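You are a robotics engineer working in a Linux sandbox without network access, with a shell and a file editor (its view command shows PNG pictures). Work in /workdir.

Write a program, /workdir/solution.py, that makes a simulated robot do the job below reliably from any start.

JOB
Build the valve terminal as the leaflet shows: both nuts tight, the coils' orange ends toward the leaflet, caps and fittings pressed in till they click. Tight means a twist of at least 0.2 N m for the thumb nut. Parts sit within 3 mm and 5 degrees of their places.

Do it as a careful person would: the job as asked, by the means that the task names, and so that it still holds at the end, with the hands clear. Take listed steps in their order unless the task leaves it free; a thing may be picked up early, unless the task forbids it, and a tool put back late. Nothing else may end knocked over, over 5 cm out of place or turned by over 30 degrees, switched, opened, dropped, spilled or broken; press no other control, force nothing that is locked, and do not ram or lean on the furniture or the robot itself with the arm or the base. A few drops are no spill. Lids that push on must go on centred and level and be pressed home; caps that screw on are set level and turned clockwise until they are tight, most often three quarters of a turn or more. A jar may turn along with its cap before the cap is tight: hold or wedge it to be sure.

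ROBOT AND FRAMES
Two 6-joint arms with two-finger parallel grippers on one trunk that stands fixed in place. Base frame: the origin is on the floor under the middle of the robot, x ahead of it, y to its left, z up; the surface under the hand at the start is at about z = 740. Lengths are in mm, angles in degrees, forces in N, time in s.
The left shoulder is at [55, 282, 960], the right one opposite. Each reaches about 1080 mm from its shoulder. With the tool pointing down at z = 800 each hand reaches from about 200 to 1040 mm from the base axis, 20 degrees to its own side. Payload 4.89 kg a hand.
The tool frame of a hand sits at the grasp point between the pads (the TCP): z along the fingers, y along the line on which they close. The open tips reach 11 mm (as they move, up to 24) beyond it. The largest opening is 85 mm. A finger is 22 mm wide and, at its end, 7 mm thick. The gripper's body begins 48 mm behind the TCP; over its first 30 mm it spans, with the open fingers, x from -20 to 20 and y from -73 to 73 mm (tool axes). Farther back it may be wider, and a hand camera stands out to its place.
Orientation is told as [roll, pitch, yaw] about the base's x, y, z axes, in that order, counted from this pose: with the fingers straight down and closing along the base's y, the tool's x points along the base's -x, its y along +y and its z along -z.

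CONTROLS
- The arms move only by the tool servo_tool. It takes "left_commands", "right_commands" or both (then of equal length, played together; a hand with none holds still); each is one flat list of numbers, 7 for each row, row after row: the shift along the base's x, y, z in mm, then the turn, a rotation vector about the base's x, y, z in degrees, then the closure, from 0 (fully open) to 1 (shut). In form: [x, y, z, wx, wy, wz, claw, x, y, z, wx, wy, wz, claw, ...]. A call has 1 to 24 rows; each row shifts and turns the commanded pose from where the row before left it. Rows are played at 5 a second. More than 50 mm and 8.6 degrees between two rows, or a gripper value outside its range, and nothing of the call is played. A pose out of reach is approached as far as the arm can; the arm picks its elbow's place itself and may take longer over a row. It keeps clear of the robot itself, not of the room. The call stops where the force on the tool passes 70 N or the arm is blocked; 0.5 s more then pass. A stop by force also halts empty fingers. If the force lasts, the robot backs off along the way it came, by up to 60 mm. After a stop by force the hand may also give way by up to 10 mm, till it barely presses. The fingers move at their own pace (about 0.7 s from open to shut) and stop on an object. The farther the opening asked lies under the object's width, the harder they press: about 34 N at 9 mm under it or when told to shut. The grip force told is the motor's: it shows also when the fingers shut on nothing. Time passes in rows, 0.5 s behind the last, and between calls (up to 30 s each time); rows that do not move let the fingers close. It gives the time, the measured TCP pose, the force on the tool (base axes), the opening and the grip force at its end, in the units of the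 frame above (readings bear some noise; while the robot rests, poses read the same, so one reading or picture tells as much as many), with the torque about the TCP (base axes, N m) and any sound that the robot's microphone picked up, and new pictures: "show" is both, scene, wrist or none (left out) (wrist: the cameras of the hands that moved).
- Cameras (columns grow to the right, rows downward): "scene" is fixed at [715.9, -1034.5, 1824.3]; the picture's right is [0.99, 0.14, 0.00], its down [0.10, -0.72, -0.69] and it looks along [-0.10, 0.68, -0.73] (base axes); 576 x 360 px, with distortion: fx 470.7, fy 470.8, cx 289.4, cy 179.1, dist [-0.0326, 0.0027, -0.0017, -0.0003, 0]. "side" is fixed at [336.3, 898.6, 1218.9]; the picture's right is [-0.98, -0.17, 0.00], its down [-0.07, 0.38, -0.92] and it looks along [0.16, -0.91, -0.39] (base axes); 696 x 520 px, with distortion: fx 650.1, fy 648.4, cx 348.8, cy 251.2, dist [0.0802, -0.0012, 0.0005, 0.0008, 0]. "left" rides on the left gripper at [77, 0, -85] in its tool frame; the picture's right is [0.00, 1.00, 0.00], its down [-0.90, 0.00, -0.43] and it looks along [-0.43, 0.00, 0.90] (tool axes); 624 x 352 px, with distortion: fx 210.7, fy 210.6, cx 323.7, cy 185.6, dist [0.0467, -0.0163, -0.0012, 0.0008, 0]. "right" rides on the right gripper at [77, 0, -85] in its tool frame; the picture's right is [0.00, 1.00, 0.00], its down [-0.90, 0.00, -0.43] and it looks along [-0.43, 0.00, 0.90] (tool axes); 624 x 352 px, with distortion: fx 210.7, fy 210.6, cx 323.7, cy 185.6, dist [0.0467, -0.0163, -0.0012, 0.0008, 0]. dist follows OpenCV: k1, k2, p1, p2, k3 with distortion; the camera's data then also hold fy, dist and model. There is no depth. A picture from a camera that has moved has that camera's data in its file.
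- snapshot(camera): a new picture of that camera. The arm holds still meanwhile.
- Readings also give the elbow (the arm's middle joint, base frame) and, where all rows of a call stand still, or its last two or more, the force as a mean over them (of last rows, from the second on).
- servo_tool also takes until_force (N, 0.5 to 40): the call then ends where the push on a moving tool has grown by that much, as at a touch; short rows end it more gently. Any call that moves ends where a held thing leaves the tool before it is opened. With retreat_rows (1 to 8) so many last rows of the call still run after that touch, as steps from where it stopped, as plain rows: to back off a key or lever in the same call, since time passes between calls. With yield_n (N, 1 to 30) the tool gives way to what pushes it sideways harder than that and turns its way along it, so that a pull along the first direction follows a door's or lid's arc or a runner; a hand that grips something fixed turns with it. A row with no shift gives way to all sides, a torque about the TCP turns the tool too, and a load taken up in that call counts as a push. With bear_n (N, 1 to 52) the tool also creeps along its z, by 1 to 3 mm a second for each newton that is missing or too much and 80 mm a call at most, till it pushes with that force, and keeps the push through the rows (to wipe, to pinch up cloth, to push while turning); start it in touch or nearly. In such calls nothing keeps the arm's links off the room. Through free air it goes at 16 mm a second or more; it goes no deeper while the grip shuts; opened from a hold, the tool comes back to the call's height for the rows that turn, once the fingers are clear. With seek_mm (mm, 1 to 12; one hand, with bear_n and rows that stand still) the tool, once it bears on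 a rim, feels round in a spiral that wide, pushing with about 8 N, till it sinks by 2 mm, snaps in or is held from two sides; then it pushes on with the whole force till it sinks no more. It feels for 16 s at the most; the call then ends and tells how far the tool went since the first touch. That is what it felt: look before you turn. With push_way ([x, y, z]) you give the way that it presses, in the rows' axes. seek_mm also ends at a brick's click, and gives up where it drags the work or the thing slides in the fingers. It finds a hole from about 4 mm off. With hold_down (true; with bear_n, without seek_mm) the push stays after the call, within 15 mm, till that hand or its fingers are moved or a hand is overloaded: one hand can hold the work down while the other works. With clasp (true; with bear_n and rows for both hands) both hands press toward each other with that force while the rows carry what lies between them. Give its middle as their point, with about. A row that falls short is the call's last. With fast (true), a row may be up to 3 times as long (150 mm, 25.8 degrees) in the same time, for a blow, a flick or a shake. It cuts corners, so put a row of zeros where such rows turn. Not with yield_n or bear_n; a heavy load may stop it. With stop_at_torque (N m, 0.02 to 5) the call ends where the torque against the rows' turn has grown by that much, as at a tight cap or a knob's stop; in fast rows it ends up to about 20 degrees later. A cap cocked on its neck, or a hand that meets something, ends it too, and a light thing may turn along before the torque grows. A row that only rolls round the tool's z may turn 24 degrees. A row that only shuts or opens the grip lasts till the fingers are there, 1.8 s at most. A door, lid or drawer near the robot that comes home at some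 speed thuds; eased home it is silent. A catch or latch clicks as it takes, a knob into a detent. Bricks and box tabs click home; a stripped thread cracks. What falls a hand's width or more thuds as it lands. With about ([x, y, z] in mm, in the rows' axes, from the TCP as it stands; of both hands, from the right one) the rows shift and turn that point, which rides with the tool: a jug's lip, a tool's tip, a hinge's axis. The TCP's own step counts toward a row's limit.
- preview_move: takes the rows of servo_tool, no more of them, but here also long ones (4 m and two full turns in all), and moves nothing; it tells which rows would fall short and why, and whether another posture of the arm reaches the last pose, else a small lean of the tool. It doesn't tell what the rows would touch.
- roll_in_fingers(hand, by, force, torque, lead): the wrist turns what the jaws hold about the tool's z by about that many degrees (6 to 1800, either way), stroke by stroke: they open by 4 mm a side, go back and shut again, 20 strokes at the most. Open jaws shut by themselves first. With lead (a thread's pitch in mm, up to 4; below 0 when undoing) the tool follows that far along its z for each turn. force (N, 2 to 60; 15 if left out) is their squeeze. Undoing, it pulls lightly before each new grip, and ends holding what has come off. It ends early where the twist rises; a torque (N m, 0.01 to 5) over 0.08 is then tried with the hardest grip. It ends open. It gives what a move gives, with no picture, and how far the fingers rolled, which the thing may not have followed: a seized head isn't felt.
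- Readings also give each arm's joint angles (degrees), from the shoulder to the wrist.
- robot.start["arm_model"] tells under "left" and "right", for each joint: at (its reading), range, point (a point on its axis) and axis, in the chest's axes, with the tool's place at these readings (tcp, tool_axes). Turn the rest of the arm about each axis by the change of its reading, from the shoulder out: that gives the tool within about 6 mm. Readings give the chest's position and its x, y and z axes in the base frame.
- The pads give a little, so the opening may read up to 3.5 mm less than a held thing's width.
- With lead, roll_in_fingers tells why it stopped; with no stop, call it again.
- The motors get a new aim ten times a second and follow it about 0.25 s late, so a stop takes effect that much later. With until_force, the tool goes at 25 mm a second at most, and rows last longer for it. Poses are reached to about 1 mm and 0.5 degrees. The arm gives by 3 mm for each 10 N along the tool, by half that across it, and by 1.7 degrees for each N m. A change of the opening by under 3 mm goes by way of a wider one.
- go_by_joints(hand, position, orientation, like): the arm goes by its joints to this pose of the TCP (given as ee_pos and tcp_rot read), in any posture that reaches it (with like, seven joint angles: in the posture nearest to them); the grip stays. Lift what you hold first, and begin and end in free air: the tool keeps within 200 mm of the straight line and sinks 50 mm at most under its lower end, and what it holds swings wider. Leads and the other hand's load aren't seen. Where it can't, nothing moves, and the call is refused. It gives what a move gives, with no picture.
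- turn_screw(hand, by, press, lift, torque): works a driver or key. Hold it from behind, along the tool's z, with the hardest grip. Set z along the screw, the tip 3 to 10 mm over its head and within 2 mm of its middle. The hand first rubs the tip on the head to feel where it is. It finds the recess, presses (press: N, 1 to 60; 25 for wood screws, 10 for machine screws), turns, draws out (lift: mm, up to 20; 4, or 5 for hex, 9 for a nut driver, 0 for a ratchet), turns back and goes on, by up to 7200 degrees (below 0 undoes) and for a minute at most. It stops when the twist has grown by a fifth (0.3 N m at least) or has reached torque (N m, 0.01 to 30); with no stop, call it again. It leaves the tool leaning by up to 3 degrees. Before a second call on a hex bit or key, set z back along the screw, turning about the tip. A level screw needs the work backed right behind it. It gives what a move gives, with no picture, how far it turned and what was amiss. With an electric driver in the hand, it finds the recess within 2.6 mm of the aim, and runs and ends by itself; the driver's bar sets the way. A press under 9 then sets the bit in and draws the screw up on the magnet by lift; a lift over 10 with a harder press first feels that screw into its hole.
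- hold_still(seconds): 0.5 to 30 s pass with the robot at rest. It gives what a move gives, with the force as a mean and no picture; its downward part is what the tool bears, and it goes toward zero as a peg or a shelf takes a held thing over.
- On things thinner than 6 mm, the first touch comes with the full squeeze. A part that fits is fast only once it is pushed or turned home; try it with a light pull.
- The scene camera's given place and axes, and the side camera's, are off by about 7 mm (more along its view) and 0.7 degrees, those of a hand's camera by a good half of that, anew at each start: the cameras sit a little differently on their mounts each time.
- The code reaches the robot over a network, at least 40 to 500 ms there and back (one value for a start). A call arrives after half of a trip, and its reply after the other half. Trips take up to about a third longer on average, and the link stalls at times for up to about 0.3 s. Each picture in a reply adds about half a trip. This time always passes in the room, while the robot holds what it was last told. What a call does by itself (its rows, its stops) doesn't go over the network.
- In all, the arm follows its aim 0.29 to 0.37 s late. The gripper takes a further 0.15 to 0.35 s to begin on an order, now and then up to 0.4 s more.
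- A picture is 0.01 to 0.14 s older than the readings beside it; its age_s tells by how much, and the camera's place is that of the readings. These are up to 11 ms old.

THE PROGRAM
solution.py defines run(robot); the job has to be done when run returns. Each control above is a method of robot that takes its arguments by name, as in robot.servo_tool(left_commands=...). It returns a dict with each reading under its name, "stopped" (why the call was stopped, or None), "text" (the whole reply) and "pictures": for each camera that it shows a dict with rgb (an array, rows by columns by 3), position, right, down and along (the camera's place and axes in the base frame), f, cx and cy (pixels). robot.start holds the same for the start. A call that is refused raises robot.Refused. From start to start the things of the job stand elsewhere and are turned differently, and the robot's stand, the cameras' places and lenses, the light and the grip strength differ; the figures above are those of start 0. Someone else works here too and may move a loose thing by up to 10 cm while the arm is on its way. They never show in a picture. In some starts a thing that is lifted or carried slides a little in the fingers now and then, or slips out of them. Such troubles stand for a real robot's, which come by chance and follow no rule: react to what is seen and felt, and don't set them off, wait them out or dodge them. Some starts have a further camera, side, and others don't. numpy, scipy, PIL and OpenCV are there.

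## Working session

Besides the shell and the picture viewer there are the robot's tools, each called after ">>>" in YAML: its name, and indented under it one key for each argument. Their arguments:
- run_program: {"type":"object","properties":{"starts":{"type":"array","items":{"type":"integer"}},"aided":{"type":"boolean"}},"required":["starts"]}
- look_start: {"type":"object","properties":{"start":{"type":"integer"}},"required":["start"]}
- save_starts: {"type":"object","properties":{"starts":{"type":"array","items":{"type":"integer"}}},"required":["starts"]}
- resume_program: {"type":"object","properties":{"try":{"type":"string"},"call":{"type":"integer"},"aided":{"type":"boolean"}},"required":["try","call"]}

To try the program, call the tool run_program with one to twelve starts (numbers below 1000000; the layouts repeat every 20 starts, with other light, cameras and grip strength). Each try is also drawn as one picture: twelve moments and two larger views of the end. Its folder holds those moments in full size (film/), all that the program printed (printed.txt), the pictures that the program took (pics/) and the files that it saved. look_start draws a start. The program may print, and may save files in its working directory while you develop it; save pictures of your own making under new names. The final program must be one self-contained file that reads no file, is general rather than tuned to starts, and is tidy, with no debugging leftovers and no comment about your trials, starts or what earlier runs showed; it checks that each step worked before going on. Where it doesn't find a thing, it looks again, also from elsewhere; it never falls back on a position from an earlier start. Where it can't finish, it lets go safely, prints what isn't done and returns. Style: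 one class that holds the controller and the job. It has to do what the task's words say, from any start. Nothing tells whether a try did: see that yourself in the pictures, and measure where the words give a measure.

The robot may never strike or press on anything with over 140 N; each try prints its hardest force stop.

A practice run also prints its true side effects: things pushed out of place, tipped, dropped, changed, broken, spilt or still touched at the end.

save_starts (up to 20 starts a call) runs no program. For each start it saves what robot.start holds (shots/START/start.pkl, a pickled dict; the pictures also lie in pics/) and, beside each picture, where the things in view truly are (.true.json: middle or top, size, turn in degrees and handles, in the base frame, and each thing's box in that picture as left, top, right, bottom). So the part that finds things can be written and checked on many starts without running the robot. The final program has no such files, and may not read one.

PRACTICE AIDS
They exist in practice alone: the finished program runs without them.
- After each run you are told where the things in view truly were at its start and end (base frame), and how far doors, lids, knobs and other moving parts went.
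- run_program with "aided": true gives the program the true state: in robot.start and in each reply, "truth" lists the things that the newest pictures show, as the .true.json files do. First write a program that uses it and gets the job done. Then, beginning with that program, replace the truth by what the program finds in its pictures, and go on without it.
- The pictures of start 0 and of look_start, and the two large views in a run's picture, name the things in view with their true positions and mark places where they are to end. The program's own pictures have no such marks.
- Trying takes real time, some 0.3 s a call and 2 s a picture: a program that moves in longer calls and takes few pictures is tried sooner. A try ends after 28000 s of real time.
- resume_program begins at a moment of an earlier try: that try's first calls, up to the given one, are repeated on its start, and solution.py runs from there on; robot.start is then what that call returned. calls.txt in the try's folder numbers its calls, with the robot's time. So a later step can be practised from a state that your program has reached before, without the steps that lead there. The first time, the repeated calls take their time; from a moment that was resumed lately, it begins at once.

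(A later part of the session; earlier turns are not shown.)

```bash
cd /workdir; ls; wc -l src/*
```

```text
dev
pics
runs
shots
solution.py
src
src_v1
src_v2
src_v4
start0
tmp
  136 src/a_geom.py
  232 src/b_models.py
  155 src/c_see.py
  152 src/d_ctrl.py
  206 src/e_find.py
  125 src/f_plan.py
  119 src/g_job.py
  459 src/h_hand.py
 1584 total
```

```bash
cd /workdir; cat src/a_geom.py src/d_ctrl.py src/f_plan.py
```

```text
"""Builds the valve terminal: finds the parts with the hand cameras, plans grasps clear of the room, seats and checks them."""
from collections import Counter
from functools import lru_cache
from itertools import product
from types import SimpleNamespace as NS

import cv2
import numpy as np
from numpy.linalg import inv, norm
from scipy.ndimage import maximum_filter1d
from scipy.spatial import KDTree
from scipy.spatial.transform import Rotation

HANDS = ('left', 'right')
SIDE = {'left': 1, 'right': -1}
DOWN = np.diag([-1.0, 1.0, -1.0])
UP = np.array([0.0, 0.0, 1.0])
FULL_WIDTH, TABLE_HEIGHT = 85.3, 740.0
LENS, LENS_AXIS = np.array([77.0, 0.0, -85.0]), np.array([-0.43, 0.0, 0.9])


def turn(*vector):
    return Rotation.from_rotvec(vector, degrees=True).as_matrix()


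def rotvec(rotation):
    return Rotation.from_matrix(rotation).as_rotvec(degrees=True)


def frame(place=(0, 0, 0), rotation=np.eye(3)):
    pose = np.eye(4)
    pose[:3, :3], pose[:3, 3] = rotation, place
    return pose


def twist(vector):
    return frame(vector[:3], turn(*vector[3:]))


def raised(pose, height):
    return frame((0, 0, height)) @ pose


def apply(pose, points):
    """Points carried by one pose, or by each of a stack of poses."""
    return np.asarray(points) @ np.swapaxes(pose[..., :3, :3], -1, -2) + (pose[:, None, :3, 3] if pose.ndim == 3 else pose[:3, 3])


def unit(vectors):
    return vectors / (norm(vectors, axis=-1, keepdims=True) + 1e-12)


def wrap(angle):
    return (angle + 180) % 360 - 180


def swing(start, end):
    """The shortest turn that takes one direction to another."""
    axis = np.cross(start, end)
    return turn(*unit(axis) * np.degrees(np.arctan2(norm(axis), np.dot(start, end))))


def heading(pose):
    return np.degrees(np.arctan2(pose[1, 0], pose[0, 0]))


def box(paint, x0, x1, y0, y1, z0, z1):
    ring = np.array([[x0, y0], [x1, y0], [x1, y1], [x0, y1]], float)
    return paint, np.c_[ring, [z0] * 4], np.c_[ring, [z1] * 4]


def rod(paint, radius, z0, z1, at=(0, 0), top=None, along_x=False, sides=20):
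    angles = np.arange(sides) * 2 * np.pi / sides
    ring = np.c_[np.cos(angles), np.sin(angles)] * (1 + 3.3 / sides ** 2)
    low, high = np.c_[ring * radius + at, [z0] * sides], np.c_[ring * (top or radius) + at, [z1] * sides]
    return (paint, low[:, [2, 0, 1]], high[:, [2, 0, 1]]) if along_x else (paint, low, high)


def spot(paint, radius, z, at=(0, 0)):
    return rod(paint, radius, z, z + 0.1, at, sides=12)


def shape(*solids):
    """Corners, faces and edges of a thing made of convex prisms."""
    corners, normals, offsets, ends, faces, owner, first = [], [], [], [], [], [], []
    for index, (_, low, high) in enumerate(solids):
        count, corner0, face0 = len(low), sum(map(len, corners)), sum(map(len, normals))
        i = np.arange(count)
        j = (i + 1) % count
        top = np.cross(low[1] - low[0], low[2] - low[1])
        corners.append(np.vstack([low, high]))
        normals.append(unit(np.vstack([np.cross(low[j] - low, high - low), -top, top])))
        offsets.append((normals[-1] * np.vstack([low, low[0], high[0]])).sum(1))
        ends.append(np.vstack([np.c_[i, j], np.c_[i, j] + count, np.c_[j, j + count]]) + corner0)
        faces.append(np.vstack([np.c_[i, [count] * count], np.c_[i, [count + 1] * count], np.c_[i, j]]) + face0)
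        owner.append(np.c_[[index] * 3 * count, np.repeat([0, 1, 2], count)])
        first.append(face0)
    model = NS(solids=solids, corners=np.vstack(corners), normals=np.vstack(normals), offsets=np.concatenate(offsets),
               ends=np.vstack(ends), faces=np.vstack(faces), first=np.array(first), paints=np.array([s[0] for s in solids]))
    model.owner, model.tier = np.vstack(owner).T
    model.sharp = (model.normals[model.faces[:, 0]] * model.normals[model.faces[:, 1]]).sum(1) < 0.4
    model.flat = np.array([norm(high[0] - low[0]) < 0.3 for _, low, high in solids])
    model.middles = np.array([(low.mean(0) + high.mean(0)) / 2 for _, low, high in solids])
    return model


def cast(model, pose, origin, directions):
    """How far each ray runs before it meets each solid of a model."""
    origin = (origin - pose[:3, 3]) @ pose[:3, :3]
    slope = (directions @ (pose[:3, :3] @ model.normals.T)).astype(np.float32)
    with np.errstate(divide='ignore', invalid='ignore'):
        run = (model.offsets - model.normals @ origin).astype(np.float32) / slope
    enter = np.maximum.reduceat(np.where(slope < 0, run, -np.inf), model.first, axis=1)
    leave = np.minimum.reduceat(np.where(slope >= 0, run, np.inf), model.first, axis=1)
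    return np.where((enter < leave) & (enter > 0), enter, np.inf)


def project(view, points):
    local = (points - view.pose[:3, 3]) @ view.pose[:3, :3]
    depth = np.maximum(local[..., 2], 2)
    x, y = local[..., 0] / depth, local[..., 1] / depth
    k1, k2, p1, p2, k3 = view.dist
    r2 = np.minimum(x * x + y * y, 3.6)
    gain = 1 + r2 * (k1 + r2 * (k2 + r2 * k3))
    return np.stack([x * gain + 2 * p1 * x * y + p2 * (r2 + 2 * x * x),
                     y * gain + 2 * p2 * x * y + p1 * (r2 + 2 * y * y)], -1) * view.focal + view.centre


def sample(image, pixels):
    pixels = np.clip(pixels, -1e4, 1e4).astype(np.float32)
    return cv2.remap(image, pixels[..., 0], pixels[..., 1], cv2.INTER_LINEAR, borderMode=cv2.BORDER_REPLICATE)


def tip_reach(width):
    """How far the finger tips stand beyond the TCP at this opening."""
    return np.sqrt(57.5 ** 2 - (width / 2 - 5.7) ** 2) - 33


class ValveTerminal:
    """Drives the two arms and builds the terminal."""

    class Trouble(Exception):
        """A step went wrong and has to be tried again."""

    def __init__(self, robot):
        self.robot, self.reply, self.heard = robot, robot.start, ''
        self.random = np.random.default_rng(0)
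        chest = np.array(robot.start['chest position'], float)
        self.shoulder = {hand: chest + [60, 420 * SIDE[hand], 0] for hand in HANDS}
        self.claw = {hand: 0.0 for hand in HANDS}
        self.mount, self.balance = {}, {hand: np.ones(3, np.float32) for hand in HANDS}
        self.deck, self.table, self.fixtures, self.calibrated = None, TABLE_HEIGHT, {}, False
        self.parts = [NS(kind=kind, seat=seat, pose=None, merit=0, seated=False) for kind, seat in STEPS]
        self.busy, self.load, self.parked = None, None, set()
        self.failed_picks, self.disputed, self.focus = [], [], None

    # Moving

    def tool(self, hand):
        return frame(self.reply[hand + '_ee_pos'], Rotation.from_euler('xyz', self.reply[hand + '_tcp_rot'], degrees=True).as_matrix() @ DOWN)

    def width(self, hand):
        return float(np.clip(self.reply[hand + '_grip_width'], 0, FULL_WIDTH))

    def attitude(self, hand, pose):
        """A tool pose as place, lean and yaw, the yaw counted within the range of the last joint."""
        lean, arm = swing(-UP, pose[:3, 2]), self.posture(hand, pose)
        yaw = heading(lean.T @ pose[:3, :3] @ DOWN)
        return np.r_[pose[:3, 3], rotvec(lean)[:2], arm.roll + arm.pan + wrap(yaw - arm.roll - arm.pan)]

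    def pose_of(self, attitude):
        return frame(attitude[:3], turn(*attitude[3:5], 0) @ turn(0, 0, attitude[5]) @ DOWN)

    def servo(self, hand, rows, show=False, **options):
        """Plays rows of shifts and turns. Gives why they were stopped, or None."""
        for first in range(0, len(rows), 24):
            numbers = [float(number) for row in rows[first:first + 24] for number in (*row, self.claw[hand])]
            pictures = {'show': 'wrist'} if show and first + 24 >= len(rows) else {}
            self.reply = self.robot.servo_tool(**{hand + '_commands': numbers}, **options, **pictures)
            self.heard += ''.join(line for line in self.reply['text'].split('\n') if 'heard' in line)
            if self.reply['stopped']:
                break
        if self.load and self.load.hand == hand and self.width(hand) < 0.5 * self.load.width:
            part, self.load = self.load.part, None
            raise self.Trouble(f'the {part.kind} slipped out of the fingers')
        return self.reply['stopped']

    def follow(self, hand, corners, step=45, still=1, **options):
        """Goes from where the tool is through these attitudes."""
        path = [self.attitude(hand, self.tool(hand))]
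        for corner in corners:
            change = abs(corner - path[-1])
            if change.max() > 0.02:
                count = int(max(norm(change[:3]) / step, (norm(change[3:5]) + change[5]) / 8)) + 1
                path += list(np.linspace(path[-1], corner, count + 1)[1:])
        poses = [self.pose_of(attitude) for attitude in path]
        rows = [[*(after[:3, 3] - before[:3, 3]), *rotvec(after[:3, :3] @ before[:3, :3].T)] for before, after in zip(poses, poses[1:])]
        return self.servo(hand, rows + [[0] * 6] * max(still, not rows), **options)

    def move(self, hand, goal, **options):
        return self.follow(hand, [self.attitude(hand, goal)], **options)

    def lower(self, hand, goal, force=5, step=4):
        """Goes straight to a pose, but stops at a touch."""
        return self.move(hand, goal, step=step, still=0, until_force=force)

    def lift(self, hand, height, **options):
        return self.move(hand, raised(self.tool(hand), height), **{'step': 15, **options})

    def trim(self, hand, goal, within=0.45):
        """Takes out the error that a move has left."""
        for _ in range(4):
            tool = self.tool(hand)
            shift, rotation = goal[:3, 3] - tool[:3, 3], rotvec(goal[:3, :3] @ tool[:3, :3].T)
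            if norm(shift * [1, 1, 0.5]) < within and norm(rotation) < 0.4:
                break
            if norm(shift) > 8 or norm(rotation) > 4:
                self.move(hand, goal, step=20)
            else:
                self.servo(hand, [[*shift * 0.8, *rotation * 0.8], [0] * 6])

    def travel(self, hand, goal, **options):
        """Goes to a pose over everything in between, the other hand out of the way."""
        other = HANDS[hand == 'left']
        if other not in self.parked:
            self.park(other)
        self.busy = hand
        self.parked.discard(hand)
        for _ in range(2):
            stopped = self.follow(hand, self.route(hand, goal), **options)
            if stopped:
                self.lift(hand, 30)
                raise self.Trouble(f'a move was stopped: {stopped}')
            if norm((self.tool(hand) - goal)[:3, 3]) < 12:
                return
        raise self.Trouble('a pose is out of reach')

    def park(self, hand):
        goal = frame((430, 560 * SIDE[hand], self.table + 260), DOWN)
        self.follow(hand, self.route(hand, goal) if self.deck is not None else [self.attitude(hand, goal)])
        self.parked.add(hand)

    def set_opening(self, hand, width):
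        """Sets the opening that the next rows ask for."""
        self.claw[hand] = float(np.clip(1 - width / FULL_WIDTH, 0, 1))

    def open_to(self, hand, width):
        self.set_opening(hand, width)
        self.servo(hand, [[0] * 6])

    # Looking

    def look(self, hand):
        """A view from the hand's camera where it is now."""
        picture = (self.reply.get('pictures') or {}).get(hand) or self.robot.snapshot(camera=hand)['pictures'][hand]
        tool, axes = self.tool(hand), Rotation.from_matrix(np.c_[picture['right'], picture['down'], picture['along']]).as_matrix()
        view = NS(hand=hand, tool=tool, width=self.width(hand), wrist=frame(tool[:3, 3], axes), rgb=picture['rgb'],
                  focal=np.array([picture['f'], picture.get('fy', picture['f'])]), centre=np.array([picture['cx'], picture['cy']]),
                  dist=np.array(picture.get('dist', np.zeros(5)), float))
        self.mount.setdefault(hand, inv(view.wrist) @ frame(picture['position'], axes))
        return self.develop(view)

    def develop(self, view):
        """Gives a view its place, its colours and its mask of the hand, by the camera's present calibration."""
        view.pose = view.wrist @ self.mount[view.hand]
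        view.image = cv2.GaussianBlur(view.rgb.astype(np.float32), (0, 0), 0.5) * self.balance[view.hand]
        view.open = np.zeros(view.rgb.shape[:2], np.uint8)
        view.open[3:-3, 3:-3] = 1
        for limits in fingers(view.width):
            corners = np.vstack(box('black', *np.add(limits, [-1, 1] * 3))[1:])
            cv2.fillConvexPoly(view.open, cv2.convexHull(np.rint(project(view, apply(view.tool, corners))).astype(np.int32)), 0)
        return view

    def look_from(self, hand, pose):
        """A view from this tool pose, or from as near to it as is clear and within reach."""
        obstacles = self.obstacles(self.things())
        for _ in range(40):
            if self.posture(hand, pose).stretch > LONGEST - 10:
                pose = frame(10 * unit((self.shoulder[hand] - pose[:3, 3]) * [1, 1, 0])) @ pose
            elif self.room(obstacles, raised(pose, -15)[None], 0)[0] < len(MARGINS):
                pose = frame((-7, 0, 7)) @ pose
        self.set_opening(hand, 0)
        self.travel(hand, pose, still=2, show=True)
        return self.look(hand)

    def look_at(self, hand, place, yaw, lean, distance):
        rotation = turn(*lean, 0) @ turn(0, 0, yaw) @ DOWN
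        return self.look_from(hand, frame(place - rotation @ (LENS + distance * unit(np.array([-0.3, 0, 0.95]))), rotation))

    # Planning

    def cells(self, points):
        """The cells of the height maps under points."""
        index = np.clip((points[..., :2] - MAP_CORNER) / CELL + 0.5, 0, np.array(MAP_SIZE) - 1).astype(int)
        return index[..., 0], index[..., 1]

    def relief(self, things):
        """A map of the height of the table and of these things on it."""
        top = np.full(MAP_SIZE, self.table, np.float32)
        for model, pose in things:
            normals = model.normals @ pose[:3, :3].T
            offsets = model.offsets + normals @ pose[:3, 3] + 0.4 * (abs(normals[:, 2]) < 0.5)
            rise = np.where(abs(normals[:, 2]) < 1e-6, 1e-6, normals[:, 2])
            for (_, low, high), first, flat in zip(model.solids, model.first, model.flat):
                if not flat:
                    faces = slice(first, first + len(low) + 2)
                    rows, columns = (slice(index.min(), index.max() + 1) for index in self.cells(apply(pose, np.vstack([low, high]))))
                    heights = (offsets[faces] - (np.moveaxis(np.mgrid[rows, columns], 0, -1) * CELL + MAP_CORNER) @ normals[faces, :2].T) / rise[faces]
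                    roof, floor = heights[..., rise[faces] > 0].min(-1), heights[..., rise[faces] < 0].max(-1)
                    top[rows, columns] = np.maximum(top[rows, columns], np.where(roof >= floor, roof, 0))
        return top

    def obstacles(self, things):
        """Height maps grown by each of the margins, and one grown by the radius of the wrist."""
        top = self.relief(things)
        disc = lambda radius: cv2.getStructuringElement(cv2.MORPH_ELLIPSE, (2 * int(radius / CELL) + 1,) * 2)
        grown = [cv2.dilate(top + np.float32(1 + margin / 2 * (top > self.table + TRAY_FLOOR + 2)), disc(margin)) for margin in MARGINS]
        return NS(top=top, grown=np.stack(grown, -1), wide=cv2.dilate(top, np.ones((int(100 / CELL),) * 2)))

    def posture(self, hand, poses):
        """The arm at tool poses: its stretch from shoulder to wrist, its last and first joint angles and the middles of its wrist's housings."""
        axis, shoulder = poses[..., :3, 2], self.shoulder[hand]
        wrist = poses[..., :3, 3] - WRIST * axis - shoulder
        pan = np.arctan2(wrist[..., 1], wrist[..., 0]) + SIDE[hand] * np.arcsin(np.minimum(WRIST_OFFSET / norm(wrist[..., :2], axis=-1), 1))
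        across = np.stack([-np.sin(pan), np.cos(pan), 0 * pan], -1)
        out = unit(np.cross(axis, across))
        arm = wrist - WRIST_LINK * out + SIDE[hand] * WRIST_OFFSET * across
        roll = np.arctan2(-(poses[..., :3, 1] * out).sum(-1), -(poses[..., :3, 0] * out).sum(-1))
        housings = shoulder + np.stack([wrist, wrist - WRIST_LINK * out, arm], -2)
        return NS(stretch=norm(arm, axis=-1), roll=np.degrees(roll), pan=np.degrees(pan), housings=housings)

    def room(self, obstacles, poses, width):
        """How many of the margins the hand keeps at each pose."""
        points = apply(poses, hand_points(round(width)))
        return (points[..., 2:] > obstacles.grown[self.cells(points)]).all(1).sum(1)

    def costs(self, hand, obstacles, poses, width, rise):
        """How awkward each tool pose is, when it is come to from that much higher; endless where it cannot be taken."""
        lean = np.degrees(np.arccos(np.clip(-poses[:, 2, 2], -1, 1)))
        arm, above = self.posture(hand, poses), self.posture(hand, raised(poses, rise))
        stretch = np.maximum(arm.stretch, above.stretch)
        cost = (lean / 22) ** 2 + (arm.roll / 130) ** 4 + abs(arm.roll) / 400 + (stretch / LONGEST) ** 2 + 2 * (stretch / LONGEST) ** 30
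        usable = (lean < 58) & (stretch < LONGEST) & (arm.stretch > 230) & (abs(arm.roll) < 166)
        usable &= (arm.housings[..., 2] - 62 > obstacles.wide[self.cells(arm.housings)]).all(1)
        cost[~usable] = np.inf
        if usable.any():
            cost[usable] += np.array(MARGIN_COSTS)[self.room(obstacles, poses[usable], width + 2 * LEAST_GAP)]
        return cost

    def plan(self, part, goals, pose=None, obstacles=None):
        """The cheapest way to take a part and bring it to one of the goal poses, or None."""
        obstacles = obstacles or self.obstacles(self.things(part))
        sources = likewise(part.kind, part.pose if pose is None else pose)
        askew = 5 * (1 - np.eye(len(sources), len(goals))) * (part.kind == 'gauge' and tilt(part.pose) < 5)
        best = None
        for grasp in grasps(part.kind):
            if best and grasp.cost + 1 >= best.cost:
                break
            picks, places = sources @ grasp.tool, goals @ grasp.tool
            if max(picks[:, 2, 2].min(), places[:, 2, 2].min()) > -0.53:
                continue
            for hand in HANDS:
                there = self.costs(hand, obstacles, places, grasp.width, KINDS[part.kind].lead + 10)
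                if np.isfinite(there.min()):
                    here = self.costs(hand, obstacles, picks, grasp.width, LOOK_RISE) + self.misgivings(picks)
                    costs = grasp.cost + here[:, None] + there + askew + 0.2 * (hand != self.busy)
                    source, goal = np.unravel_index(costs.argmin(), costs.shape)
                    if costs.min() < (best.cost if best else np.inf):
                        best = NS(cost=costs.min(), hand=hand, grasp=grasp, pick=picks[source], source=sources[source], goal=goals[goal], goals=goals)
        if best:
            kept = self.room(obstacles, best.pick[None], best.grasp.width + 2 * LEAST_GAP)[0]
            best.opening = best.grasp.width + 2 * (LEAST_GAP + min(MARGINS[kept - 1] / 2, 5))
        return best

    def misgivings(self, picks):
        """An extra cost for picks like those that have failed."""
        return sum(4 * np.exp(-(norm(picks[:, :3, 3] - tried[:3, 3], axis=1) / 15) ** 2) * (picks[:, :3, 1] @ tried[:3, 1]) ** 8 for tried in self.failed_picks)

    def spare_goals(self, part, rest):
        """Poses on a free stretch of table in front of the manifold in which a part can be laid down."""
        taken = (self.relief(self.things(part)) > self.table + 1).astype(np.uint8)
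        free = cv2.distanceTransform(1 - taken, cv2.DIST_L2, 5) * CELL
        spots = apply(self.deck, np.mgrid[-230:-90:10, -260:261:10, -DECK:1 - DECK].reshape(3, -1).T)
        needed = np.ptp(MODELS[part.kind].corners, axis=0).max() / 2 + 55
        stretch = np.max([self.posture(hand, np.array([frame(spot, DOWN) for spot in spots])).stretch for hand in HANDS], 0)
        spot = spots[np.argmax(np.minimum(free[self.cells(spots)], needed) - np.maximum(stretch - 600, 0) / 20)]
        poses = np.array([frame(spot - turn(0, 0, yaw) @ rest @ MODELS[part.kind].middles[0], turn(0, 0, yaw) @ rest) for yaw in range(0, 360, 30)])
        poses[:, 2, 3] += self.table - lowest(part.kind, poses)
        return np.concatenate([likewise(part.kind, pose)[::12] for pose in poses]) if part.kind in ROUND else poses

    def route(self, hand, goal):
        """Corners of a way to a tool pose: a low arch that clears everything, with what the hand holds."""
        start, end = self.attitude(hand, self.tool(hand)), self.attitude(hand, goal)
        obstacles = self.obstacles(self.things())
        points = hand_points(round(max(self.width(hand), FULL_WIDTH * (1 - self.claw[hand]) if not self.load else 0)))
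        if self.load and self.load.hand == hand:
            points = np.vstack([points, apply(self.load.grip, skin(self.load.part.kind))])
        corners, front = [start, end], self.deck[0, 3] + 150
        if norm(end[:2] - start[:2]) > 160 or abs(end[5] - start[5]) > 60:
            corners[1:1] = [np.r_[front, corner[1:]] for corner in (start, end) if corner[0] > front + 30]
        legs = [np.linspace(first, second, int(norm(second[:2] - first[:2]) / 12 + norm(second[3:] - first[3:]) / 6) + 2)[1:]
                for first, second in zip(corners, corners[1:])]
        steps = np.vstack([start, *legs])
        swept = apply(np.array([self.pose_of(step) for step in steps]), points)
        needed = (obstacles.grown[self.cells(swept)] - swept[..., 2:] + steps[:, 2, None, None]).max(1) + 10
        needed = np.where(needed < np.maximum(needed[:, :1], max(start[2], end[2])) + 60, needed, 0).max(1)
        heights = np.maximum(steps[:, 2], maximum_filter1d(needed, 7))
        bends = [0]
        while bends[-1] < len(steps) - 1:
            ahead = heights[bends[-1]:]
            bends.append(len(steps) - 1 - np.argmax(((ahead[1:] - ahead[0]) / np.arange(1, len(ahead))).round(3)[::-1]))
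        steps[:, 2] = np.interp(np.arange(len(steps)), bends, heights[bends])
        return [*steps[sorted({*bends, *np.cumsum([len(leg) for leg in legs])})], end]
```

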